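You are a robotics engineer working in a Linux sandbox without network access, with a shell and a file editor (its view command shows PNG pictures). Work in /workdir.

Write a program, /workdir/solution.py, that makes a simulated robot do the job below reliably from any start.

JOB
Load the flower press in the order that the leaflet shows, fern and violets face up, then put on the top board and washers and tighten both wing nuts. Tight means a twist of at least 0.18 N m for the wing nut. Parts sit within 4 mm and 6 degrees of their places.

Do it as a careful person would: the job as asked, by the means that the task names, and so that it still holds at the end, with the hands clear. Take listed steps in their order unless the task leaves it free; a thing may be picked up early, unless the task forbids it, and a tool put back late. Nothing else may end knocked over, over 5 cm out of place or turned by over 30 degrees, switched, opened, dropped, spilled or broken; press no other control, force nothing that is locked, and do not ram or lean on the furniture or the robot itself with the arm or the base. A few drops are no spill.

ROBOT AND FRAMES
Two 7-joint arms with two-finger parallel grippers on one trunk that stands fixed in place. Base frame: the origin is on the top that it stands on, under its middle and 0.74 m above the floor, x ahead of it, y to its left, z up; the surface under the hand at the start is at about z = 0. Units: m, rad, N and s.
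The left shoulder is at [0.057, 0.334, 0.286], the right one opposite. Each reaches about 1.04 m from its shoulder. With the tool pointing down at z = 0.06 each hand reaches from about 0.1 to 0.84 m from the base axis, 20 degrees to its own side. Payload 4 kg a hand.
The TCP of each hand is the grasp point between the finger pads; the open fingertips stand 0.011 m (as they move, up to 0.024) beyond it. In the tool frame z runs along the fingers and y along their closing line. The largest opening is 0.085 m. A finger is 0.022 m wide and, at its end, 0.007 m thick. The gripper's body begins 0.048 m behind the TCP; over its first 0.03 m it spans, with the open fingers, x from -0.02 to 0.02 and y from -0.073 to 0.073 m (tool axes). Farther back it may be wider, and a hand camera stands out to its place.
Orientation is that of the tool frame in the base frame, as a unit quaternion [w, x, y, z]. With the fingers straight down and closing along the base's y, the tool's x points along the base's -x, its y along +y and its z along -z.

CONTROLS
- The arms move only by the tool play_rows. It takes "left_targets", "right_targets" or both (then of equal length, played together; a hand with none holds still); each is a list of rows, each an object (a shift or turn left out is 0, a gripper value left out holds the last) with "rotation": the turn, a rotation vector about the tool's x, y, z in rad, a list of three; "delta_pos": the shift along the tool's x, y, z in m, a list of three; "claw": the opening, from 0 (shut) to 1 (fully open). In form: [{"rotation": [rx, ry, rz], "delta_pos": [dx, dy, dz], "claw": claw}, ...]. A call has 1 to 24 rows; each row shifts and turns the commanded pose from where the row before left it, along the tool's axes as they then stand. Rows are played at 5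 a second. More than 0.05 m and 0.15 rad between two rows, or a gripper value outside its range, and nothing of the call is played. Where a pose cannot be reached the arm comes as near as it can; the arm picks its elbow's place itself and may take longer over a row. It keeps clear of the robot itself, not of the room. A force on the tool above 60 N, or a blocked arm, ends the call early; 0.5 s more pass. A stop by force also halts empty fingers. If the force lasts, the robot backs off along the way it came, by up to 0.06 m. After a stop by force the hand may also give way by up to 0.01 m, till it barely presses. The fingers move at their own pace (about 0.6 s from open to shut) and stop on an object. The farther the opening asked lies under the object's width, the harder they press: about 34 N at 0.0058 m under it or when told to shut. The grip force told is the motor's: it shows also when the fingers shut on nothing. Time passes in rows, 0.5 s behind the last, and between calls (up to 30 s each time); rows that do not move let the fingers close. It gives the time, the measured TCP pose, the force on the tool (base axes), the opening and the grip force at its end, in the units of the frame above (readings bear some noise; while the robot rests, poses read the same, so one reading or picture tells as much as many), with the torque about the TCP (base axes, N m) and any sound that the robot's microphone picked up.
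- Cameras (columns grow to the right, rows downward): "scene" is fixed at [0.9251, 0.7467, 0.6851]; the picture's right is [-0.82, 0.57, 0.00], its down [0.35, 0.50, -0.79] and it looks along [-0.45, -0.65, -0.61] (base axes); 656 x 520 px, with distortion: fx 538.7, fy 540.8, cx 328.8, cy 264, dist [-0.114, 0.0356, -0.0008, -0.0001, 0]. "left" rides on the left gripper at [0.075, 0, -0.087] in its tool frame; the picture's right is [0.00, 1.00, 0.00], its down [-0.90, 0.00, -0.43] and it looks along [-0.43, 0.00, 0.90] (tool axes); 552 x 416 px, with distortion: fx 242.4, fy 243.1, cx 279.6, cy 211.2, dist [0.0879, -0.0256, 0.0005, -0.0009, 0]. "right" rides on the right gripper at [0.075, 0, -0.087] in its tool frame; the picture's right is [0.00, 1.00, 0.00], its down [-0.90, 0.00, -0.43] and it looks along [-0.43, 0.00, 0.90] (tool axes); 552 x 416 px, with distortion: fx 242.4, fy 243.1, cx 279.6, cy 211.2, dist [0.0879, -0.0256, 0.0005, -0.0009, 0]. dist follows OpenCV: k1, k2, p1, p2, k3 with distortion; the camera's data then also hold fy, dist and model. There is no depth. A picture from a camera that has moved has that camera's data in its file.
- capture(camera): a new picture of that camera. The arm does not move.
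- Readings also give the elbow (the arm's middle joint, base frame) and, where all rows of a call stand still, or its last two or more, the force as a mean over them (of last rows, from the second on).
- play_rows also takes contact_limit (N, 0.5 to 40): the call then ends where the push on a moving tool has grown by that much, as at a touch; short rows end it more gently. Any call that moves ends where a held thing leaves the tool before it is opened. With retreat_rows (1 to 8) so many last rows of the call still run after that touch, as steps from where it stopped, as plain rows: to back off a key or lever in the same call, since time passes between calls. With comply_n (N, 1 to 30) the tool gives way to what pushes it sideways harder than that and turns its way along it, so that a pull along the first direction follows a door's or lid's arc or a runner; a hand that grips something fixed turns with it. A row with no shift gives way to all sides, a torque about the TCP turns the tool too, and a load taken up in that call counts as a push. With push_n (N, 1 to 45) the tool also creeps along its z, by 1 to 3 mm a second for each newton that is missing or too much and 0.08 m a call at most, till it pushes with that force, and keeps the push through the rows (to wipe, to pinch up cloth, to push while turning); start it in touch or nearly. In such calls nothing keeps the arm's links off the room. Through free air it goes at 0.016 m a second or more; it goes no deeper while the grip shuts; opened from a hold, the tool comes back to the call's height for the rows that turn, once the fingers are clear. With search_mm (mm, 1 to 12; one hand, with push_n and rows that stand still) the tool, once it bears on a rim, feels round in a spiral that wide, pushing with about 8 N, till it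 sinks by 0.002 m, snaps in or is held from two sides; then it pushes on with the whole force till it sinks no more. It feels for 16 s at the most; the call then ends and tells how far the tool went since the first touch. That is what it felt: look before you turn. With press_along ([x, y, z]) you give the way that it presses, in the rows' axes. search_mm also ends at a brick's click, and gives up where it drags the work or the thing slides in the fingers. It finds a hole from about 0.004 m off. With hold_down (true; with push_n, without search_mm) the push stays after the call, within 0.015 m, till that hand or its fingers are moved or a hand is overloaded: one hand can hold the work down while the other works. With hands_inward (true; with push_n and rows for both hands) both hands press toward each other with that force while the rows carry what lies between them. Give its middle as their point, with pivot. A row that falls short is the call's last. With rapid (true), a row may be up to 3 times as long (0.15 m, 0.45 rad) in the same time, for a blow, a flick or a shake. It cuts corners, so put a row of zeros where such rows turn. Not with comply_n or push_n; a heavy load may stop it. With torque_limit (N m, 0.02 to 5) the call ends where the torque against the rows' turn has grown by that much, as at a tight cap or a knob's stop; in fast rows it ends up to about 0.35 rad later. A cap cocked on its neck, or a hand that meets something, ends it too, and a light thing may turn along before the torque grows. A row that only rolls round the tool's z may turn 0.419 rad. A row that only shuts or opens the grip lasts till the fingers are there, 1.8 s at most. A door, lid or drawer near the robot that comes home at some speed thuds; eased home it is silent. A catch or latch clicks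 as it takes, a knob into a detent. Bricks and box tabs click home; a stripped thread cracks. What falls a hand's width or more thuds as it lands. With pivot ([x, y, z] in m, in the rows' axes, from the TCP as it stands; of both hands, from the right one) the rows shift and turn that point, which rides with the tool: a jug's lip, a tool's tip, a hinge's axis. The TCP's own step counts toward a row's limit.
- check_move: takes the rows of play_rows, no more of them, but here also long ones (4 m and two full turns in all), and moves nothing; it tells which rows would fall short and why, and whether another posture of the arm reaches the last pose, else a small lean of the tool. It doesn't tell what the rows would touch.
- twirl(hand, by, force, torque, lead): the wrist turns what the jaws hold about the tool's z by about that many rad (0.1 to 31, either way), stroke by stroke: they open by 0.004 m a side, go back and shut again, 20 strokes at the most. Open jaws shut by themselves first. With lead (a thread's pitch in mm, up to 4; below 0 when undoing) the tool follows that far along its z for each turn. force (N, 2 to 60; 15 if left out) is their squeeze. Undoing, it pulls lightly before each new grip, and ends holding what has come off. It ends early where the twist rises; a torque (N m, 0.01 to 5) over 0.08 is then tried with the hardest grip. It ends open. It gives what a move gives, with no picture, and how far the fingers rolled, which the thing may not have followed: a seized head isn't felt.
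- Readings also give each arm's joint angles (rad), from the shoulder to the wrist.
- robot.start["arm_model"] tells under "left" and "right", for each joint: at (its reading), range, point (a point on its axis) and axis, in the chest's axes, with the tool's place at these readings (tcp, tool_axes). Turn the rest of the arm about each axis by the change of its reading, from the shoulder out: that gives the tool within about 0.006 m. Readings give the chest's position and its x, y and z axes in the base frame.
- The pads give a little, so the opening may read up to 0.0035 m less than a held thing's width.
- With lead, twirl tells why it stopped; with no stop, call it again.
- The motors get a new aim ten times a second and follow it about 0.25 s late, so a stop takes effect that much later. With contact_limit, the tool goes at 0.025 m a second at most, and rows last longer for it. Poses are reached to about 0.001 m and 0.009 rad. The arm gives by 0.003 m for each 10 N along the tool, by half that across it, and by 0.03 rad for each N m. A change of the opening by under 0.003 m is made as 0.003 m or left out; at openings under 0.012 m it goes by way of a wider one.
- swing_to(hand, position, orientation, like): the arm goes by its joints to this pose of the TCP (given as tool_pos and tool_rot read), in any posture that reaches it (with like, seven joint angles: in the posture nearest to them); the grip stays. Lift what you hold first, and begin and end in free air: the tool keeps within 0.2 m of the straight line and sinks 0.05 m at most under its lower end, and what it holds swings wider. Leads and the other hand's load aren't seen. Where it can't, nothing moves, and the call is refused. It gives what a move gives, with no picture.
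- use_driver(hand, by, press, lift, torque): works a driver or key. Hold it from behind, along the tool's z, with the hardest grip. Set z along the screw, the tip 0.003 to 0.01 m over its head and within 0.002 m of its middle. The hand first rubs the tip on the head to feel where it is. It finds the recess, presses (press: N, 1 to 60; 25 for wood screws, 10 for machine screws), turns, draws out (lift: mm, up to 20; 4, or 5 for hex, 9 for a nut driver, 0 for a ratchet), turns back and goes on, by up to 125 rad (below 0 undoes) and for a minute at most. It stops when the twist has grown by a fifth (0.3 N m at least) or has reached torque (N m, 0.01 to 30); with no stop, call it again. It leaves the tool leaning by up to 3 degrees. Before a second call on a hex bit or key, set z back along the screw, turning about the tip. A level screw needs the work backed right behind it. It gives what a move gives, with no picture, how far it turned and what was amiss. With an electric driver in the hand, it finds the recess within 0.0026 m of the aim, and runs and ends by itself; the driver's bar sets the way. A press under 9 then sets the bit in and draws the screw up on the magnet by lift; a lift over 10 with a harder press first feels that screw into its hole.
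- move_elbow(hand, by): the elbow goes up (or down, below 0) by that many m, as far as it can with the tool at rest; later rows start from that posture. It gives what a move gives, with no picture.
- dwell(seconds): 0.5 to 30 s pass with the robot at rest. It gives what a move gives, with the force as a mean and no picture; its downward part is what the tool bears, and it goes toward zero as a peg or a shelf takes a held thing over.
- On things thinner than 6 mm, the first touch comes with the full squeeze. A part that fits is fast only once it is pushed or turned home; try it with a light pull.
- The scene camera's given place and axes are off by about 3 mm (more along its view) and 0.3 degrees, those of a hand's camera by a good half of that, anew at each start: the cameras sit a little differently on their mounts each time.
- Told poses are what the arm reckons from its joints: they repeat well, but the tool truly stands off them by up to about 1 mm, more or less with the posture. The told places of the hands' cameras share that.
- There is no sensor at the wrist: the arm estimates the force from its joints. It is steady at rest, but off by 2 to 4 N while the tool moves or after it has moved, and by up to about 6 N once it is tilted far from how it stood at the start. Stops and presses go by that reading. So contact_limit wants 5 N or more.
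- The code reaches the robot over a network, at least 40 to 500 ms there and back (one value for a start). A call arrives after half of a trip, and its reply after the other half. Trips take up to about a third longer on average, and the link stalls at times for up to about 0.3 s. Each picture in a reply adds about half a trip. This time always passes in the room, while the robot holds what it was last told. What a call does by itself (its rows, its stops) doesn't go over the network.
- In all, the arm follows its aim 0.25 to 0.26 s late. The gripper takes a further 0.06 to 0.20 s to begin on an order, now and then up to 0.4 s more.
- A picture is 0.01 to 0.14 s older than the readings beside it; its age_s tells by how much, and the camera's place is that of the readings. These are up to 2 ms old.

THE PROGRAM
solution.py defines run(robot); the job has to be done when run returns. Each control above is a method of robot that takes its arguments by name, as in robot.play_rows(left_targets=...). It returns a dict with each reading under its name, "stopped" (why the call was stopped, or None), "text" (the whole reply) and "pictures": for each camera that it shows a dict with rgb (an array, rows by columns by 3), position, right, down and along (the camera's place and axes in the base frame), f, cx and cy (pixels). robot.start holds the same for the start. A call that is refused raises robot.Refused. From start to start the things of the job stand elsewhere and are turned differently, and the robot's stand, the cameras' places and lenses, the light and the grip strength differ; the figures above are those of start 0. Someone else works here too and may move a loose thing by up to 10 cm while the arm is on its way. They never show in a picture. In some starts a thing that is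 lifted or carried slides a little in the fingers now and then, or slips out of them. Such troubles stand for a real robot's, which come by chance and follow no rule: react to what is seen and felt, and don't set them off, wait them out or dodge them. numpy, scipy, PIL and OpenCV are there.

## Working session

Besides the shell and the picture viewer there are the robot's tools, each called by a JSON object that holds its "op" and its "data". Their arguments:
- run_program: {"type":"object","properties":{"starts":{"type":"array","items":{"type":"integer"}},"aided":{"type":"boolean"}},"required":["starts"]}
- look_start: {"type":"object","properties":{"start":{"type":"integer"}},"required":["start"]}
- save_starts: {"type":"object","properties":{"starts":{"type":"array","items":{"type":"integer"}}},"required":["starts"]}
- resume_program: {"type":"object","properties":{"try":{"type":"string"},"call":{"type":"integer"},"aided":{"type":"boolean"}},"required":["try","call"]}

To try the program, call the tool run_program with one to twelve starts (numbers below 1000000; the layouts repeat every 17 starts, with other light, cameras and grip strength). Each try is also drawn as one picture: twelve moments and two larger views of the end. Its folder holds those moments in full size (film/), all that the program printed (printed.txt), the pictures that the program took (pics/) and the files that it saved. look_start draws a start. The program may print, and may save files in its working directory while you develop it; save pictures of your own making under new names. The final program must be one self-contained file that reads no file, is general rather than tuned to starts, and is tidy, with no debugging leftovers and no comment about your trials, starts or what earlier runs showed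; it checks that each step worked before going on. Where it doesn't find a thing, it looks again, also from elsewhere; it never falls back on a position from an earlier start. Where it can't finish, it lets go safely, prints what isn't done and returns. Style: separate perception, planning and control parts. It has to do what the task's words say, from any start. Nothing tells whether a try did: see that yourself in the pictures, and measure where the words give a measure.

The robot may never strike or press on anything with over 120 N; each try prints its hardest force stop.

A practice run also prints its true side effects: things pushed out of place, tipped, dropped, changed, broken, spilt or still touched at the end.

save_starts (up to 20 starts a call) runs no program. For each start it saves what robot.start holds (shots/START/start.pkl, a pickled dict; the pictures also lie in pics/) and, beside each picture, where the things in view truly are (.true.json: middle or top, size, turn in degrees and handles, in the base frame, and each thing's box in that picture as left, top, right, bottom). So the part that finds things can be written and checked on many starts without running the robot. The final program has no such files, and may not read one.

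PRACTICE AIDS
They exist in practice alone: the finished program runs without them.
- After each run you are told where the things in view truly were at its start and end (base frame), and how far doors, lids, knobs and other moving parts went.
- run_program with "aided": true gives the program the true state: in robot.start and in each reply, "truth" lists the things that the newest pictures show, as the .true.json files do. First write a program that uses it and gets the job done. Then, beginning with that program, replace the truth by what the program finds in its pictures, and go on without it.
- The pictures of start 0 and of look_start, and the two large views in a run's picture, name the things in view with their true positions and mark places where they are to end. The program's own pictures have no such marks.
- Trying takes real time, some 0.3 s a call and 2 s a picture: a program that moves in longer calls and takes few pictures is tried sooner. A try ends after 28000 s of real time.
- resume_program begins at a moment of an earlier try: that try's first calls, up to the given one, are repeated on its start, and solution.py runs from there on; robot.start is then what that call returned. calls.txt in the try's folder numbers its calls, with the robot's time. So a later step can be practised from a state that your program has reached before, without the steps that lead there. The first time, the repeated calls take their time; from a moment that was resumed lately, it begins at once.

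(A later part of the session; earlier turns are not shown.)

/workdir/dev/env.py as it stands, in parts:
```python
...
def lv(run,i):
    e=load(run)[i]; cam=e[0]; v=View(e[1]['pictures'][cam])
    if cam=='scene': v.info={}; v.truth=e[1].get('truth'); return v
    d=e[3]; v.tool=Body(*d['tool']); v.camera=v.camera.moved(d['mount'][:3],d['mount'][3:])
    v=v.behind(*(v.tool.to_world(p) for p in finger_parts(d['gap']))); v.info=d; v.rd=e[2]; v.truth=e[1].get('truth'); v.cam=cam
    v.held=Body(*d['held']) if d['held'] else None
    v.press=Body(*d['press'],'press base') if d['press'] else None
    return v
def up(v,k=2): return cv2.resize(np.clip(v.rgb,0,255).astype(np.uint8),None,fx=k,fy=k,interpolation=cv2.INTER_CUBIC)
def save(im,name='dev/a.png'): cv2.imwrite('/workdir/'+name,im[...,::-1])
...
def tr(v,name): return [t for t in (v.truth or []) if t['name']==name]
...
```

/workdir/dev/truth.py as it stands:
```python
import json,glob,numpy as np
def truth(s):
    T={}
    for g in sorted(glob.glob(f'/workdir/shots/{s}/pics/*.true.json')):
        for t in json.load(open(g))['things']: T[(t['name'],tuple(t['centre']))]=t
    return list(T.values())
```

```bash
cd /workdir; grep -n "INJECTED" runs/039_start12/trace.txt; awk '/INJECTED/{f=1} f{print; n++} n>70{exit}' runs/039_start12/trace.txt | cut -c1-260
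```

```text
57: 139.5 w  225 INJECTED cover blotter [693.1 240.2   6. ] 0.08
 139.5 w  225 INJECTED cover blotter [693.1 240.2   6. ] 0.08
 139.5 w  225 !! load_layer False cover blotter Trouble injected drop
 143.6 w  229 begin  -> Opt(left [485.6 -14.1 115. ][183.4   0.    0. ] c0) 
 143.6 w  230 measure_press V14 -> True <press base [486.  -13.9  20. ] y3.5 t0.0 r0 s1.00>
 143.6 w  231 note_stacked V14 cover blotter -> False 
 153.6 w  242 begin  -> Opt(left [631.7 347.4 262.5][300.   -5.7   0. ] c8) 
 156.7 w  247 begin  -> Opt(left [638.1 107.2 262.5][300.   -5.7   0. ] c8) 
 160.7 w  252 begin  -> Opt(left [464.4 295.1 288.8][300.   25.2   0. ] c3) 
 160.7 w  255     move_elbow None 
 166.1 w  259 begin  -> Opt(left [450.   40.7 287.4][270.   11.5   0. ] c2) 
 177.5 w  272 begin  -> Opt(right [261.9 212.8 262.5][120.   -5.7   0. ] c8) 
 181.4 w  277 begin  -> Opt(right [220.3 -35.2 287.4][120.   11.5   0. ] c2) 
 185.8 w  284 begin  -> Opt(right [ 685.6 -295.1  288.8][120.   25.2   0. ] c3) 
 188.9 w  288 begin  -> Opt(right [ 470.3 -355.2  287.4][120.   11.5   0. ] c2) 
 200.6 w  302 begin  -> Opt(left [ 214.4 -295.1  288.8][60.  25.2  0. ] c3) 
 204.9 w  308 begin  -> Opt(left [ 476.7 -204.3  115.5][85.  0. -0.] c0) 
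 207.7 w  312 settle left [ 471.5 -206.5   52.7][85.1  0.  -0. ] -> None err [ 0.  -0.3  0.6][-0.   0.  -0.2]
 209.5 w  314 lower left [ 471.5 -206.5   30.7][85.1  0.  -0. ] -> -0.0004 err [ 0.5 -0.4 -0.4][-0.   0.  -0.2] F[0.8, -1.1, 0.0]
 213.0 w  320 shut left 0.0500 0.0000 -> None gap 0.05 F 43.5 [ 472.1 -206.8   30.8][85.1  0.  -0.2]
 213.0 w  320 hold left <cover blotter [ 471.5 -206.5   16.2] y85.1 t0.0 r0 s1.00> 0.0000 -> None <cover blotter [-0.3  0.  14.6] y180.0 t179.8 r-0 s1.00>
 213.0 w  320 close_on left Grasp([ 471.5 -206.5   30.7][85.1  0.  -0. ] feel=False c0) <cover blotter [ 471.5 -206.5   16.2] y85.1 t0.0 r0 s1.00> -> None gap 0.05 F 43.5 J [ 0.9  1.2 -0.2  0.8  0.2  1.2  0.7]
 215.2 w  325 lift  -> None <cover blotter [-0.3  0.  14.6] y180.0 t179.8 r-0 s1.00>
 218.4 w  332 begin  -> Opt(left [481.1  60.9 150. ][93.4  0.   0. ] c0) 
 218.4 w  333 watch_held left -> (V26,0.0010) <cover blotter [-0.8  0.5 15. ] y180.0 t179.1 r-0 s0.67> p0.2
 218.4 w  333 measure_press V26 -> True <press base [485.8 -13.8  20. ] y3.5 t0.0 r0 s1.00>
 224.1 w  345 watch_held left -> (V27,0.0014) <cover blotter [-0.9  0.4 15.5] y-180.0 t179.2 r0 s0.97> p-0.4
 225.5 w  347 settle left [484.8 -14.3  86.5][ 3.5 -0.4 -0.2] -> None err [-0.1  0.  -0.1][-0.   0.1 -0.2]
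 229.1 w  355 lower left [484.8 -14.3  47.4][ 3.5 -0.4 -0.2] -> 0.0007 err [-0.1  0.3  0.7][-0.   0.1 -0.2] F[-0.6, 0.2, -1.1]
 229.1 w  355 has_gone_on left 0.0007 -> True 
 231.3 w  358 let_go left -> None [0.1 0.1 0.4][-0.   0.1 -0.2] gap 0.0644
 233.2 w  361 measure_press V28 -> True <press base [485.8 -13.5  20. ] y3.4 t0.0 r0 s0.99>
 233.2 w  361 note_stacked V28 cover blotter -> True 
 233.2 w  361 load_layer True cover blotter -> None ======
 233.2 w  361 @call 150 load_layer vent card
 233.2 w  363     move_elbow None 
 238.9 w  368 begin  -> Opt(left [573.9 240.1 115.5][93.2  0.  -0. ] c0) 
 241.7 w  372 settle left [570.  239.7  52.5][93.3  0.  -0. ] -> None err [-0.2  0.3 -0.7][ 0.2  0.2 -0. ]
 244.3 w  374 lower left [570.  239.7  30.5][93.3  0.  -0. ] -> 0.0015 err [-0.5  0.   1.5][ 0.2  0.2 -0. ] F[1.6, -1.2, 2.1]
 247.6 w  381 shut left 0.0500 0.0000 -> None gap 0.05 F 43.1 [569.9 239.6  32. ][93.5  0.2 -0. ]
 247.6 w  381 hold left <vent card [570.  239.7  17. ] y93.3 t0.0 r0 s1.00> 0.0000 -> None <vent card [-0.2  0.  15. ] y-179.8 t179.8 r-0 s1.00>
 247.6 w  381 close_on left Grasp([570.  239.7  30.5][93.3  0.  -0. ] feel=False c0) <vent card [570.  239.7  17. ] y93.3 t0.0 r0 s1.00> -> None gap 0.05 F 43.1 J [ 0.2  0.8  0.1  1.6 -0.1  0.7  1.4]
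 249.8 w  386 lift  -> None <vent card [-0.2  0.  15. ] y-179.8 t179.8 r-0 s1.00>
 252.9 w  393 begin  -> Opt(left [481.3  61.4 150. ][93.4  0.   0. ] c0) 
 252.9 w  394 watch_held left -> (V30,0.0011) <vent card [ 0.1  0.4 14.3] y179.9 t179.0 r0 s0.93> p0.0
 252.9 w  394 measure_press V30 -> True <press base [485.8 -14.   20. ] y3.5 t0.0 r0 s1.00>
 258.1 w  406 watch_held left -> (V31,0.0011) <vent card [ 0.1  0.3 14.5] y179.8 t178.9 r-1 s1.00> p0.6
 261.7 w  413 settle left [486.1 -14.3  86.5][ 3.3  0.6 -0. ] -> None err [-0.   0.5  1. ][-0.  -0.1  0. ]
 265.9 w  422 lower left [486.1 -14.3  48.9][ 3.3  0.6 -0. ] -> 0.0003 err [ 0.2 -0.3  0.3][-0.  -0.1  0. ] F[-1.5, -1.5, 0.8]
 265.9 w  422 has_gone_on left 0.0003 -> True 
 268.1 w  426 let_go left -> None [ 0.1 -0.1 -0.1][-0.  0.  0.] gap 0.0648
 270.0 w  429 measure_press V32 -> True <press base [486.  -13.3  20. ] y3.4 t0.0 r0 s1.00>
 270.0 w  429 note_stacked V32 vent card -> True 
 270.0 w  429 load_layer False vent card -> None ======
 270.0 w  429 @call 175 load_layer violet blotter
 280.3 w  440 begin  -> Opt(right [ 558.  -211.8  115.5][84.9  0.  -0. ] c0) 
 287.8 w  450 settle right [ 554.1 -211.7   52.6][84.9  0.  -0. ] -> None err [-0.1 -0.8 -0.1][-0.  -0.3  0.3]
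 289.6 w  452 lower right [ 554.1 -211.7   30.6][84.9  0.  -0. ] -> -0.0001 err [-0.  -0.2 -0.1][-0.   0.  -0.3] F[-0.6, -0.7, -0.5]
 292.8 w  458 shut right 0.0500 0.0000 -> None gap 0.05 F 43.3 [ 554.1 -211.8   31. ][-275.1    0.    -0.3]
 292.8 w  458 hold right <violet blotter [ 554.1 -211.7   16.1] y84.9 t0.0 r0 s1.00> 0.0000 -> None <violet blotter [-0.1  0.  14.8] y180.0 t179.7 r-0 s1.00>
 292.8 w  458 close_on right Grasp([ 554.1 -211.7   30.6][84.9  0.  -0. ] feel=False c0) <violet blotter [ 554.1 -211.7   16.1] y84.9 t0.0 r0 s1.00> -> None gap 0.05 F 43.3 J [ 0.4  0.8  0.3  1.6 -0.4  0.8 -1.6]
 294.3 w  461 lift  -> None <violet blotter [-0.1  0.  14.8] y180.0 t179.7 r-0 s1.00>
 297.1 w  467 begin  -> Opt(right [481.4  61.7 150. ][93.4  0.   0. ] c0) 
 297.1 w  469 watch_held right -> (V34,0.0006) <violet blotter [ 0.4  0.3 14.9] y180.0 t179.0 r-0 s0.97> p0.0
 297.1 w  469 measure_press V34 -> True <press base [486.8 -12.   20. ] y3.4 t0.0 r0 s1.00>
 302.2 w  481 watch_held right -> (V35,0.0015) <violet blotter [ 0.3  0.4 15.6] y179.9 t178.6 r0 s1.00> p-0.5
 305.6 w  487 settle right [486.6 -11.5  86.6][-176.7   -0.5   -0.4] -> None err [ 0.2 -0.4  0.1][ 0.1 -0.2 -0.1]
 308.7 w  494 lower right [486.6 -11.5  52.5][-176.7   -0.5   -0.4] -> -0.0000 err [-0.5  0.  -0. ][0.1 0.4 0. ] F[0.4, -0.7, -0.8]
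 308.7 w  494 has_gone_on right -0.0000 -> True 
 310.9 w  497 let_go right -> None [-0.2  0.   0.2][0.1 0.3 0. ] gap 0.0644
 312.0 w  500 measure_press V36 -> True <press base [486.8 -12.1  20. ] y3.4 t0.0 r0 s1.00>
 312.0 w  500 note_stacked V36 violet blotter -> True 
```

View /workdir/runs/039_start12/film.png

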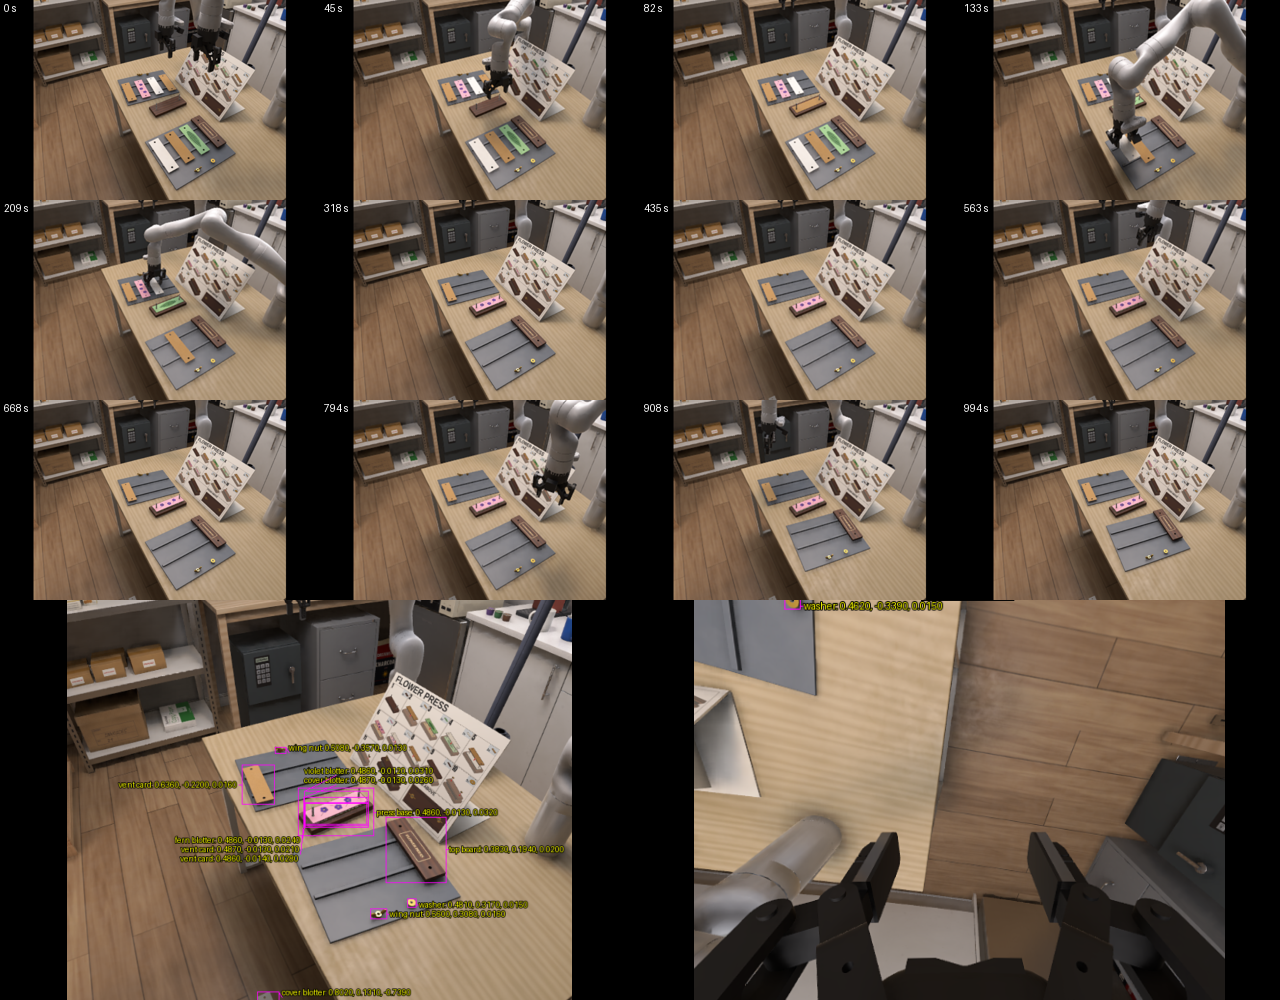

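```bash
cd /workdir; awk '/INJECTED/{f=1} f{print; n++} n>62{exit}' runs/039_start13/trace.txt | cut -c1-250
```

```text
 121.0 w  179 INJECTED fern blotter [490.9  18.1  20. ] 0.09
 121.0 w  179 !! load_layer False fern blotter Trouble injected drop
 122.8 w  181 begin  -> Opt(left [444.9  21.6 115. ][225.   0.   0.] c0) 
 122.8 w  182 measure_press V10 -> True <press base [445.9  21.3  20. ] y45.2 t0.0 r0 s1.00>
 122.8 w  182 note_stacked V10 fern blotter -> False 
 134.1 w  195 begin  -> Opt(right [462.5 -18.2 181. ][135.   11.5   0. ] c0) 
 137.2 w  201 find_fallen (V12,V13) <leaflet [290.2 140.5   0. ] y42.9 t60.0 r0 s0.89> <fern blotter [525. -10.  10.] y45.0 t0.0 r0 s0.94> -> <fern blotter [518.9 -10.    0.7] y45.0 t7.8 r0 s0.90> 
 137.2 w  201 examine_layer <fern blotter [525. -10.  10.] y45.0 t0.0 r0 s0.94> -> <fern blotter [519.3 -10.3   2. ] y45.1 t0.0 r0 s1.00> 
 141.8 w  206 begin  -> Opt(right [519.3 -10.3  86. ][465.   0.   0.] c6) 
 145.9 w  212 lower right [519.3 -10.3  14. ][465.   0.   0.] -> 0.0120 err [-0.1  0.4 12. ][-0.   0.1 -0.1] F[0.0, -1.2, -0.1]
 148.7 w  218 drag right [519.3 -10.3  26. ][465.   0.   0.] [522.9 -23.8  26. ][465.   0.   0.] -> None [522.6 -23.8  81. ][-255.     0.2   -0. ]
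 148.7 w  218 work_free <fern blotter [519.3 -10.3   2. ] y45.1 t0.0 r0 s1.00> -> None 
 151.2 w  221 begin  -> Opt(right [459.3 -28.  173. ][135.1  11.5   0. ] c0) 
 153.6 w  226 find_fallen (V14,V15) <leaflet [290.2 140.5   0. ] y42.9 t60.0 r0 s0.89> <fern blotter [521.8 -19.7   2. ] y45.1 t0.0 r0 s1.00> -> <fern blotter [523.1 -19.4   0.7] y45.1 t8.3 r0 s0.88> 
 153.6 w  226 examine_layer <fern blotter [521.8 -19.7   2. ] y45.1 t0.0 r0 s1.00> -> <fern blotter [523.6 -19.6   2. ] y45.0 t0.0 r0 s1.00> 
 159.1 w  232 begin  -> Opt(right [523.6 -19.6  86. ][465.   0.   0.] c6) 
 163.4 w  238 lower right [523.6 -19.6  14. ][465.   0.   0.] -> 0.0119 err [ 0.2 -0.  11.9][-0.   0.2 -0. ] F[0.2, -1.1, 0.9]
 166.2 w  244 drag right [523.6 -19.6  26. ][465.   0.   0.] [510.1 -23.2  26. ][465.   0.   0.] -> None [509.9 -22.8  81.3][-255.     0.3   -0. ]
 166.2 w  244 work_free <fern blotter [523.6 -19.6   2. ] y45.0 t0.0 r0 s1.00> -> None 
 168.8 w  247 begin  -> Opt(right [451.6 -30.3 173. ][135.   11.5   0. ] c0) 
 171.2 w  253 find_fallen (V16,V17) <leaflet [290.2 140.5   0. ] y42.9 t60.0 r0 s0.89> <fern blotter [514.1 -22.1   2. ] y45.0 t0.0 r0 s1.00> -> <fern blotter [513.7 -21.6   0.6] y45.0 t6.1 r0 s0.94> 
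 171.2 w  253 examine_layer <fern blotter [514.1 -22.1   2. ] y45.0 t0.0 r0 s1.00> -> <fern blotter [514.  -21.8   2. ] y45.0 t0.0 r0 s1.00> 
 176.3 w  260 begin  -> Opt(right [514.  -21.8  86. ][120.   0.   0.] c6) 
 180.5 w  266 lower right [514.  -21.8  14. ][120.   0.   0.] -> 0.0118 err [ 0.5  0.1 11.8][ 0.1  0.  -0.3] F[-0.2, 0.8, 1.4]
 183.4 w  271 drag right [514.  -21.8  26. ][120.   0.   0.] [526.1 -14.8  26. ][120.   0.   0.] -> None [525.8 -14.8  82.1][-239.9   -0.1   -0.1]
 183.4 w  271 work_free <fern blotter [514.  -21.8   2. ] y45.0 t0.0 r0 s1.00> -> None 
 186.2 w  274 begin  -> Opt(right [460.  -25.2 173. ][135.   11.5   0. ] c0) 
 188.6 w  280 find_fallen (V18,V19) <leaflet [290.2 140.5   0. ] y42.9 t60.0 r0 s0.89> <fern blotter [522.5 -16.9   2. ] y45.0 t0.0 r0 s1.00> -> <fern blotter [523.3 -15.8   0.7] y45.1 t6.2 r0 s0.92> 
 188.6 w  280 examine_layer <fern blotter [522.5 -16.9   2. ] y45.0 t0.0 r0 s1.00> -> <fern blotter [523.6 -16.    2. ] y45.1 t0.0 r0 s1.00> 
 193.6 w  286 begin  -> Opt(right [523.6 -16.   86. ][480.   0.   0.] c6) 
 197.7 w  293 lower right [523.6 -16.   14. ][480.   0.   0.] -> 0.0118 err [-0.5  0.5 11.8][-0.1  0.1  0.3] F[0.1, -1.2, 0.6]
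 200.4 w  297 drag right [523.6 -16.   26. ][480.   0.   0.] [511.4 -23.   26. ][480.   0.   0.] -> None [510.9 -23.2  80. ][-240.1    0.1   -0.1]
 200.4 w  297 work_free <fern blotter [523.6 -16.    2. ] y45.1 t0.0 r0 s1.00> -> None 
 202.5 w  300 begin  -> Opt(right [452.6 -29.2 173. ][135.1  11.5   0. ] c0) 
 205.7 w  307 find_fallen (V20,V21) <leaflet [290.2 140.5   0. ] y42.9 t60.0 r0 s0.89> <fern blotter [515.1 -20.9   2. ] y45.1 t0.0 r0 s1.00> -> <fern blotter [516.5 -20.3   0.4] y45.0 t8.5 r0 s0.85> 
 205.7 w  307 examine_layer <fern blotter [515.1 -20.9   2. ] y45.1 t0.0 r0 s1.00> -> <fern blotter [516.8 -20.5   2. ] y45.0 t0.0 r0 s1.00> 
 210.2 w  312 begin  -> Opt(right [516.8 -20.5  86. ][120.   0.   0.] c6) 
 214.5 w  317 lower right [516.8 -20.5  14. ][120.   0.   0.] -> 0.0120 err [-0.5 -0.5 12. ][-0.  -0.3 -0.2] F[-0.3, -0.8, 0.9]
 218.0 w  324 drag right [516.8 -20.5  26. ][120.   0.   0.] [528.9 -13.5  26. ][120.   0.   0.] -> None [528.5 -13.8  80.7][-240.     0.2   -0.3]
 218.0 w  324 work_free <fern blotter [516.8 -20.5   2. ] y45.0 t0.0 r0 s1.00> -> None 
 220.4 w  327 begin  -> Opt(right [462.8 -23.8 173. ][135.   11.5   0. ] c0) 
 223.6 w  332 find_fallen (V22,V23) <leaflet [290.2 140.5   0. ] y42.9 t60.0 r0 s0.89> <fern blotter [525.3 -15.6   2. ] y45.0 t0.0 r0 s1.00> -> <fern blotter [525.6 -14.8   0.9] y44.9 t7.4 r0 s0.85> 
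 223.6 w  333 examine_layer <fern blotter [525.3 -15.6   2. ] y45.0 t0.0 r0 s1.00> -> <fern blotter [525.8 -15.    2. ] y44.9 t0.0 r0 s0.98> 
 229.2 w  339 begin  -> Opt(right [525.8 -15.   86. ][480.   0.   0.] c6) 
 233.5 w  345 lower right [525.8 -15.   14. ][480.   0.   0.] -> 0.0119 err [ 0.1  0.5 11.9][-0.  -0.1  0.1] F[1.5, -0.5, 0.8]
 236.2 w  351 drag right [525.8 -15.   26. ][480.   0.   0.] [513.7 -22.   26. ][480.   0.   0.] -> None [513.5 -22.2  81.1][-240.     0.1   -0.2]
 236.2 w  351 work_free <fern blotter [525.8 -15.    2. ] y44.9 t0.0 r0 s0.98> -> None 
 236.2 w  351 !! load_layer True fern blotter Trouble the fern blotter cannot be taken as it lies
 238.7 w  353 let_go right -> None [0.3 0.1 0. ][ 0.   0.1 -0.6] gap 0.0139
 245.2 w  365     move_elbow None 
 253.8 w  371 begin  -> Opt(left [444.9  21.6 115. ][225.   0.   0.] c0) 
 253.8 w  372 measure_press V25 -> True <press base [446.1  21.3  20. ] y45.2 t0.0 r0 s1.00>
 253.8 w  372 note_stacked V25 fern blotter -> False 
 264.8 w  386 begin  -> Opt(left [533.2 -82.5 181. ][225.   11.5   0. ] c0) 
 268.0 w  392 find_fallen (V27,V28) <leaflet [290.2 140.5   0. ] y42.9 t60.0 r0 s0.89> <fern blotter [525. -20.  10.] y45.0 t0.0 r0 s0.92> -> <fern blotter [518.1 -20.9   1.6] y45.0 t3.0 r0 s0.77> 
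 268.0 w  392 examine_layer <fern blotter [525. -20.  10.] y45.0 t0.0 r0 s0.92> -> <fern blotter [517.9 -20.7   2. ] y45.0 t0.0 r0 s0.86> 
 273.4 w  399 begin  -> Opt(left [517.9 -20.7  86. ][210.   0.   0.] c6) 
 277.8 w  405 lower left [517.9 -20.7  14. ][210.   0.   0.] -> 0.0120 err [ 0.7 -0.5 12. ][-0.1 -0.1  0. ] F[0.3, -1.9, 1.0]
 281.3 w  411 drag left [517.9 -20.7  26. ][210.   0.   0.] [505.7 -27.7  26. ][210.   0.   0.] -> None [506.  -28.2  80.7][209.9  -0.1  -0.1]
 281.3 w  411 work_free <fern blotter [517.9 -20.7   2. ] y45.0 t0.0 r0 s0.86> -> None 
 283.6 w  414 begin  -> Opt(left [471.  -75.6 173. ][180.   11.5   0. ] c0) 
 286.1 w  419 find_fallen (V29,V30) <leaflet [290.2 140.5   0. ] y42.9 t60.0 r0 s0.89> <fern blotter [509.4 -25.6   2. ] y45.0 t0.0 r0 s0.86> -> <fern blotter [508.9 -27.2   1.6] y45.1 t0.0 r0 s1.00> 
 286.1 w  419 examine_layer <fern blotter [509.4 -25.6   2. ] y45.0 t0.0 r0 s0.86> -> <fern blotter [509.1 -27.3   2. ] y45.1 t0.0 r0 s1.00> 
```

```bash
cd /workdir; cat dev/env.py; cat dev/stuck.py
```

```text
import glob,sys,pickle,time
sys.path.insert(0,'/workdir/dev')
exec(''.join(open(f).read() for f in sorted(glob.glob('/workdir/src/*.py'))))
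from sheet import tile
from truth import truth
np.set_printoptions(precision=2,suppress=True,linewidth=200)
def hand_view(pic,gap=0.085):
    v=View(pic); v.gap=gap
    m=Body(CAMERA_OFFSET,np.column_stack([[0,1,0],unit(np.array([-0.9017,0,-0.4324])),unit(np.array([-0.4324,0,0.9017]))]))
    ax=v.camera.axes@m.axes.T; v.tool=Body(v.camera.position-ax@CAMERA_OFFSET,ax); return v
def draw_box(im,view,b,col=(0,255,0),k=1):
    pts,_=box_outline(b.kind,b.to_local(view.eye))
    for p in view.project(b.to_world(pts)): cv2.circle(im,tuple(((p+0.5)*k-0.5).round().astype(int).tolist()),1,col,-1)
_L={}
def load(run):
    if run not in _L: _L[run]=pickle.load(open(f'/workdir/runs/{run}/log.pkl','rb'))
    return _L[run]
def lv(run,i):
    e=load(run)[i]; cam=e[0]; v=View(e[1]['pictures'][cam])
    if cam=='scene': v.info={}; v.truth=e[1].get('truth'); return v
    d=e[3]; v.tool=Body(*d['tool']); v.camera=v.camera.moved(d['mount'][:3],d['mount'][3:])
    v=v.behind(*(v.tool.to_world(p) for p in finger_parts(d['gap']))); v.info=d; v.rd=e[2]; v.truth=e[1].get('truth'); v.cam=cam
    v.held=Body(*d['held']) if d['held'] else None
    v.press=Body(*d['press'],'press base') if d['press'] else None
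    return v
def up(v,k=2): return cv2.resize(np.clip(v.rgb,0,255).astype(np.uint8),None,fx=k,fy=k,interpolation=cv2.INTER_CUBIC)
def save(im,name='dev/a.png'): cv2.imwrite('/workdir/'+name,im[...,::-1])
def F(x): return f"<{x.kind} {np.round(x.position*1000,1)} y{np.degrees(x.yaw):.1f} t{np.degrees(x.tilt):.1f} s{x.score:.2f}>" if x is not None else 'None'
def tr(v,name): return [t for t in (v.truth or []) if t['name']==name]
def show_edges(v,body,reach=0.006,k=2):
    im=up(v,k); im[cv2.resize(v.hidden,im.shape[1::-1],interpolation=cv2.INTER_NEAREST)>0,2]=200
    e=find_edges(v,body,reach); draw_box(im,v,body,k=k)
    if e:
        for p,w in zip(e.pixels,e.weights): cv2.circle(im,tuple(((p+0.5)*k-0.5).round().astype(int).tolist()),2,(255,int(255*(1-w)),0),-1)
    return im
def crop(v,parts,centre=None,half=0.03,n=300):
    c=v.project(centre if centre is not None else middle_of(parts[0])); s=v.pixel_size(centre if centre is not None else middle_of(parts[0])); z=n/(2*half/s)
    pix=c+ (np.stack(np.meshgrid(*[np.arange(n)]*2),-1)-n/2)/z
    im=cv2.remap(np.clip(v.rgb,0,255).astype(np.uint8),pix[...,0].astype(np.float32),pix[...,1].astype(np.float32),cv2.INTER_CUBIC)
    im=np.clip(255*(im/255.)**0.7,0,255).astype(np.uint8)
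    for part,col in zip(parts,[(0,255,0),(0,255,255),(255,0,255)]):
        for piece in BRASS_SHAPES[part.kind]:
            q=((v.project(part.to_world(piece))-c)*z+n/2).astype(np.float32)
            cv2.polylines(im,[np.int32(cv2.convexHull(q)*16)],True,col,1,cv2.LINE_AA,4)
    return im
def layout_of(s,stack=True):
    T=truth(s); L=Layout()
    t=[t for t in T if 'base' in t['name']][0]; L.press=Body.level(*t['centre'][:2],0.02,np.radians(t['yaw']),'press base')
    st=pickle.load(open(f'/workdir/shots/{s}/start.pkl','rb')); v=View(st['pictures']['scene']); L.leaflet=find_leaflet(v)
    for t in T:
        if 'rack' in t['name']:
            r=Body.level(*t['centre'][:2],RACK_SIZE[2],np.radians(t['yaw']),'rack')
            if sum(r.to_local(q['centre'])[0] for q in T if q['name'] in LAYER_SIZE and np.linalg.norm(r.position-q['centre'])<0.17)<0: r.axes=r.axes@turn_z(np.pi)
            L.racks.append(r)
    if stack: L.stack=['vent card','fern blotter','cover blotter','vent card','violet blotter','cover blotter','vent card','top board']
    return L
exec(open('/workdir/dev/env.py').read())
def unplain(x):
    if isinstance(x,tuple): return Body(np.array(x[1]),np.array(x[2]),x[3],x[4]) if x[0]=='B' else np.array(x[1])
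    if isinstance(x,list): return [unplain(i) for i in x]
    return x
def setup(run,i,s):
    L=Layout(); S=pickle.load(open(f'/workdir/runs/{run}/states.pkl','rb')); S=S[max(S)]
    for k,v in S['layout'].items(): setattr(L,k,unplain(v))
    rd=dict(pickle.load(open(f'/workdir/shots/{s}/start.pkl','rb'))); rd.update(load(run)[i][2])
    arms=[Arm(None,n,rd,L) for n in SIDES]; arms[0].other,arms[1].other=arms[::-1]; return L,arms
if __name__=='__main__':
  for run,i,s in (('036_start5',235,5),('036_start16',35,16)):
    L,(a,b)=setup(run,i,s); bearing=a.side*PARK_BEARING
    place=(shoulder(a.side)+PARK_DISTANCE*heading(bearing))*[1,1,0]+HIGH_TRAVEL*UP
    pl=a.planner(); print(run,a.command,a.joints,'room',pl.clearance(a.command)*1000,pl.clearance(a.command,False,np.array([a.reading('elbow')]))*1000,'right',b.command)
    for roll in (np.clip(a.roll,2.0,2*np.pi-2),np.pi,a.roll):
        goal=np.array([*place,bearing+a.side*roll,0,0]); print(' ',roll,pl.clearance(goal)*1000,[np.array(w)[:,:4].round(2).tolist() for w,j in itertools.islice(pl.routes(a.command,a.joints,goal),1)])
    _L.clear()
```

```bash
cd /workdir; grep -n "face down" runs/039_start13/trace.txt | head -3; n=$(grep -n "face down" runs/039_start13/trace.txt | head -1 | cut -d: -f1); sed -n "$((n-14)),$((n+2))p" runs/039_start13/trace.txt | cut -c1-250; sed -n '/^class Planner/,$p' src/20_planning.py
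```

```text
161: 434.4 w  635 !! load_layer True fern blotter Trouble the fern blotter lies face down
170: 467.4 w  676 !! load_layer True fern blotter Trouble the fern blotter lies face down
180: 506.6 w  724 !! load_layer True fern blotter Trouble the fern blotter lies face down
 403.3 w  591 lower right [522.2 -28.6  14. ][180.   0.   0.] -> 0.0121 err [ 0.4 -0.  12.1][-0.1 -0.   0.1] F[0.2, -0.6, -0.8]
 406.2 w  596 drag right [522.2 -28.6  26. ][180.   0.   0.] [536.2 -28.6  26. ][180.   0.   0.] -> None [536.3 -28.4  81.2][-180.1    0.1    0.1]
 406.2 w  596 work_free <fern blotter [522.2 -28.6   2. ] y45.0 t0.0 r0 s1.00> -> None 
 408.9 w  599 begin  -> Opt(right [493.6 -78.6 173. ][180.   11.5   0. ] c0) 
 412.1 w  605 find_fallen (V43,V44) <leaflet [290.2 140.5   0. ] y42.9 t60.0 r0 s0.89> <fern blotter [532.  -28.6   2. ] y45.0 t0.0 r0 s1.00> -> <fern blotter [533.2 -27.4   1.3] y45.1 t5.5 r1 s0.98> 
 412.1 w  605 examine_layer <fern blotter [532.  -28.6   2. ] y45.0 t0.0 r0 s1.00> -> <fern blotter [533.7 -27.5   2. ] y45.1 t0.0 r0 s1.00> 
 417.6 w  612 begin  -> Opt(right [533.7 -27.5  86. ][180.   0.   0.] c6) 
 421.9 w  618 lower right [533.7 -27.5  14. ][180.   0.   0.] -> 0.0098 err [-0.5  0.2  9.8][ 0.1 -0.  -0.1] F[1.1, -0.4, 1.2]
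 425.4 w  622 drag right [533.7 -27.5  26. ][180.   0.   0.] [519.7 -27.5  26. ][180.   0.   0.] -> None [520.1 -27.4  78.7][-180.    -0.1    0.1]
 425.4 w  622 work_free <fern blotter [533.7 -27.5   2. ] y45.1 t0.0 r0 s1.00> -> None 
 427.4 w  624 begin  -> Opt(right [485.6 -77.5 173. ][180.1  11.5   0. ] c0) 
 429.9 w  630 find_fallen (V45,V46) <leaflet [290.2 140.5   0. ] y42.9 t60.0 r0 s0.89> <fern blotter [523.9 -27.5   2. ] y45.1 t0.0 r0 s1.00> -> <fern blotter [ 568.4 -111.9    2. ] y45.2 t4.5 r1 s1.00> 
 429.9 w  630 examine_layer <fern blotter [523.9 -27.5   2. ] y45.1 t0.0 r0 s1.00> -> <fern blotter [ 568.1 -111.2    2. ] y45.0 t0.0 r0 s0.75> 
 434.4 w  634 begin  -> Opt(right [ 563.1 -116.2  109.5][-135.    19.5    0. ] c93) 
 434.4 w  635 !! load_layer True fern blotter Trouble the fern blotter lies face down
 440.9 w  642 begin  -> Opt(right [444.9  21.6 115. ][45.  0.  0.] c0) 
 440.9 w  643 measure_press V48 -> True <press base [444.9  21.2  20. ] y44.9 t0.0 r0 s0.99>
class Planner:
    """Plans for one arm, with the other arm standing still."""
    side: int
    kinematics: Kinematics
    layout: Layout
    other_arm: list = field(default_factory=list)   # capsules (end, end, radius)
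    gap: float = MAX_GAP
    load: Body = None                               # a carried layer, in tool axes

    def clearance(self, poses, at_work=False, elbows=None):
        """For each pose, the room that is left beyond the safety margins; negative is too near.

        At work, the fingers are meant to be among the things on the table and are not checked.
        """
        poses = np.atleast_2d(poses)
        spheres = hand_spheres(self.gap)
        if self.load:
            along = np.linspace(-1, 1, 4) * (LAYER_SIZE[self.load.kind][0] / 2 - 0.018)
            spheres = np.vstack([[(*self.load.to_world([x, 0, 0.003]), 0.032) for x in along], spheres])
        fingers = 8 if self.load else 4
        hand = poses[:, None, :3] + np.einsum("nij,kj->nki", tool_axes(poses), spheres[:, :3])
        elbow, wrist = reference_posture(self.side, poses)[:2]
        elbow, root = elbow if elbows is None else elbows, shoulder(self.side)
        links = [wrist + share * (elbow - wrist) for share in (0.2, 0.4, 0.6, 0.8, 1.0)]
        links += [elbow + share * (root - elbow) for share in (0.25, 0.5)]
        points = np.concatenate([hand, np.stack(links, axis=1)], axis=1)
        radii = np.concatenate([spheres[:, 3], np.full(len(links), 0.047)])

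        room = np.full(points.shape[:2], np.inf)
        fixed = [(np.array([-0.01, 0, 0.0]), np.array([-0.01, 0, 0.06]), 0.058),
                 (np.array([-0.01, 0, 0.0]), np.array([-0.10, 0, 0.9]), 0.03)]
        for a, b, radius in fixed + self.other_arm:
            room = np.minimum(room, capsule_distance(points, a, b, radius) - 0.012)
        own = np.minimum(capsule_distance(hand, root * [1, 1, 0], root, 0.048),
                         [capsule_distance(h, root, e, 0.047) for h, e in zip(hand, elbow)])
        room[:, :len(spheres)] = np.minimum(room[:, :len(spheres)], own - 0.012)
        if self.layout.leaflet is not None:
            room = np.minimum(room, leaflet_distance(points, self.layout.leaflet) - 0.014)
        low = self.low_things(points) - 0.004
        low[:, :fingers if at_work else fingers - 4] = np.inf
        return (np.minimum(room, low) - radii).min(axis=1)

    def low_things(self, points):
        layout = self.layout
        distance = points[..., 2] - layout.floor
        for rack in layout.racks:
            distance = np.minimum(distance, box_distance(points, rack, [RACK_SIZE[0] / 2, RACK_SIZE[1] / 2, 0.008]))
        for layer in layout.layers:
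            half = np.array(LAYER_SIZE[layer.kind]) * [0.5, 0.5, 0]
            distance = np.minimum(distance, box_distance(points, layer, half))
        if layout.press is not None:
            distance = np.minimum(distance, box_distance(points, layout.press, [0.098, 0.038, 0.030]))
            for stud in studs_of(layout.press):
                distance = np.minimum(distance, capsule_distance(points, stud - 0.02 * UP, stud, 0.012))
        return distance

    def in_reach(self, poses):
        _, _, reach, bend, _ = reference_posture(self.side, np.atleast_2d(poses))
        return ((reach > REACH_RANGE[0]) & (reach < REACH_RANGE[1]) & (upper_arm_lean(self.side, poses) > 0.1)
                & (bend > WRIST_BEND_RANGE[0]) & (bend < WRIST_BEND_RANGE[1]))

    def allows(self, poses, at_work=False):
        """Whether the arm can take all these poses."""
        return bool(self.in_reach(poses).all() and self.clearance(poses, at_work).min() > 0)

    def effort(self, start, roll, goals):
        """About how many rows it takes from start, where the hand's roll is roll, through these goals.

        The roll runs from 0 to a full turn, which is the last joint's range.
        """
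        rolls = reference_posture(self.side, np.array(goals))[4] % (2 * np.pi)
        legs = np.diff([start, *goals], axis=0)
        swings = np.hypot(np.diff(rolls, prepend=roll), legs[:, 4])
        cramped = max(0.0, np.abs(rolls - np.pi).max() - 2.5)
        return np.maximum(np.linalg.norm(legs[:, :3], axis=1) / ROW_SHIFT, swings / ROW_TURN).sum() + 25 * cramped

    def passage(self, waypoints, joints, slack, at_work=False):
        """The joint angles at the end of these waypoints, or None if the way is not free."""
        poses = path_poses(waypoints, 0.025, 0.15)
        if self.clearance(poses, at_work).min() < slack:
            return None
        followed = self.kinematics.follow(joints, poses)
        return followed[0] if followed and self.clearance(poses, at_work, followed[1]).min() > slack - 0.006 else None

    def detours(self, start, end):
        """Lists of waypoints that may lead from start to end. A pitch that the two share is kept."""
        ways = [[]] + [[raised(pose, max(0.0, height - pose[2])) for pose in (start, end)]
                       for height in (TRAVEL_HEIGHT, 0.2, HIGH_TRAVEL)]
        level, pitch = max(start[2], end[2], TRAVEL_HEIGHT), end[4] * (abs(start[4] - end[4]) < 0.04)
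        for place in itertools.product((0.3, 0.42, 0.55), (-0.36, -0.18, 0.0, 0.18, 0.36), (level, HIGH_TRAVEL)):
            early, late = (np.array([*place, pose[3], pitch, 0]) for pose in (start, end))
            if self.in_reach(early)[0]:
                ways += [[(early + late) / 2], [early], [late], [early, late],
                         [raised(start, place[2] - start[2]), (early + late) / 2, raised(end, place[2] - end[2])]]
        way_out, way_in = self.step_out(start), self.step_out(end)
        return ways + [way_out + way + way_in for way in ways if way_out or way_in]

    def step_out(self, pose):
        """For a cramped pose, a list with the roomiest pose near it; else an empty one."""
        around = [backed(pose, 0.08)] + [shifted(pose, shift) for up in (0.0, 0.05) for shift in ring(0.06, up, 8)]
        room = np.where(self.in_reach(around), self.clearance(around), -np.inf)
        return [around[room.argmax()]] * int(self.clearance(pose)[0] < min(0.02, room.max()))

    def routes(self, start, joints, goal, tries=12):
        """Yields free ways from start to goal, the quickest first, each with the joint angles at its end."""
        def is_free(way):
            poses = path_poses(way, 0.04, 0.3)
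            return upper_arm_lean(self.side, poses).min() > least_lean and self.clearance(poses).min() > slack

        slack = min(0.0, self.clearance([start, goal]).min() - 0.001)
        least_lean = min(0.06, upper_arm_lean(self.side, [start, goal]).min() - 0.01)
        bearings = [np.arctan2(*(pose[:3] - shoulder(self.side))[1::-1]) for pose in (start, goal)]
        options = []
        for winding in (-1, 0, 1):
            end = np.array([*goal[:3], start[3] + wrap(goal[3] - start[3]) + 2 * np.pi * winding, *goal[4:]])
            last_joint = abs(joints[6] - self.side * (end[3] - start[3] - wrap(bearings[1] - bearings[0])))
            if last_joint < np.pi + 1.6:
                ways = sorted(([start, *way, end] for way in self.detours(start, end)), key=path_cost)
                free = itertools.islice(filter(is_free, ways), tries)
                options.append(zip(itertools.repeat(25 * max(0.0, last_joint - 2.5)), free))
        for _, way in heapq.merge(*options, key=lambda option: option[0] + path_cost(option[1])):
            end_joints = self.passage(way, joints, slack)
            if end_joints is not None:
                yield way[1:], end_joints

    def can_work(self, start, joints, work):
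        """Whether the arm gets from start straight through these poses among the things on the table."""
        waypoints = list(itertools.accumulate(work, near_to, initial=start))
        slack = min(0.0, self.clearance(waypoints, at_work=True).min()) - 0.004
        return self.passage(waypoints, joints, slack, at_work=True) is not None

    def approaches(self, start, joints, free, work):
        """Yields ways to the first of the free poses from which the arm can go on to the others and do the work."""
        for way, end_joints in itertools.islice(self.routes(start, joints, free[0]), 4):
            if (next(self.approaches(way[-1], end_joints, free[1:], work), None) if free[1:]
                    else self.can_work(way[-1], end_joints, work)):
                yield way


def footprint(kind):
    """Points on the underside of a layer or a washer, a little in from its rim."""
    if kind == "washer":
        return ring(WASHER_RADIUS - 0.003, 0)
    length, width, thickness = LAYER_SIZE[kind]
    return np.array([(x * (length / 2 - 0.003), y * (width / 2 - 0.003), -thickness)
                     for x in np.linspace(-1, 1, 25) for y in np.linspace(-1, 1, 6)])


def studs_of(press):
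    """The tops of both studs; the press's own point is the middle of its base's top."""
    return press.to_world([[s * STUD_OFFSET, 0, STUD_TOP - BASE_SIZE[2]] for s in (-1, 1)])


def leg_rows(a, b, shift=ROW_SHIFT, swing=ROW_TURN):
    tilting = np.abs(b[4:] - a[4:]).sum()
    return max(np.linalg.norm(b[:3] - a[:3]) / shift, np.hypot(b[3] - a[3], tilting) / swing)


def path_rows(waypoints):
    return sum(leg_rows(a, b) for a, b in zip(waypoints, waypoints[1:]))


def path_cost(waypoints):
    return path_rows(waypoints) + 2 * len(waypoints)


def path_poses(waypoints, shift=ROW_SHIFT, swing=ROW_TURN):
    """The waypoints with evenly spaced poses between them."""
    poses = [waypoints[0][None]]
    for a, b in zip(waypoints, waypoints[1:]):
        steps = int(np.ceil(leg_rows(a, b, shift, swing) - 1e-6))
        poses.append(np.linspace(a, b, steps + 1)[1:])
    return np.vstack(poses)


def viewpoint(target, distance, yaw, pitch):
    """The tool pose at which the hand's camera looks at target from that distance."""
    pose = np.array([0, 0, 0, yaw, pitch, 0.0])
    return shifted(pose, target - tool_axes(pose) @ (CAMERA_OFFSET + distance * CAMERA_AXIS))
```

```bash
cd /workdir; cat > /tmp/a.py <<'E'
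exec(open('/workdir/dev/env.py').read())
r='039_start13'
ims=[]
for i in (12,44,45,47):
    v=lv(r,i); ims.append(up(v,1)); print(i,[(t['centre'],t.get('yaw'),t.get('tilt')) for t in tr(v,'fern blotter')])
save(np.vstack([np.hstack(ims[:2]),np.hstack(ims[2:])]))
E
python3 /tmp/a.py
```

```text
12 []
44 [([0.534, -0.028, 0.001], 45.0, 180)]
45 [([0.568, -0.111, 0.001], 45.0, 180)]
47 [([0.568, -0.111, 0.001], 45.0, 180)]
```

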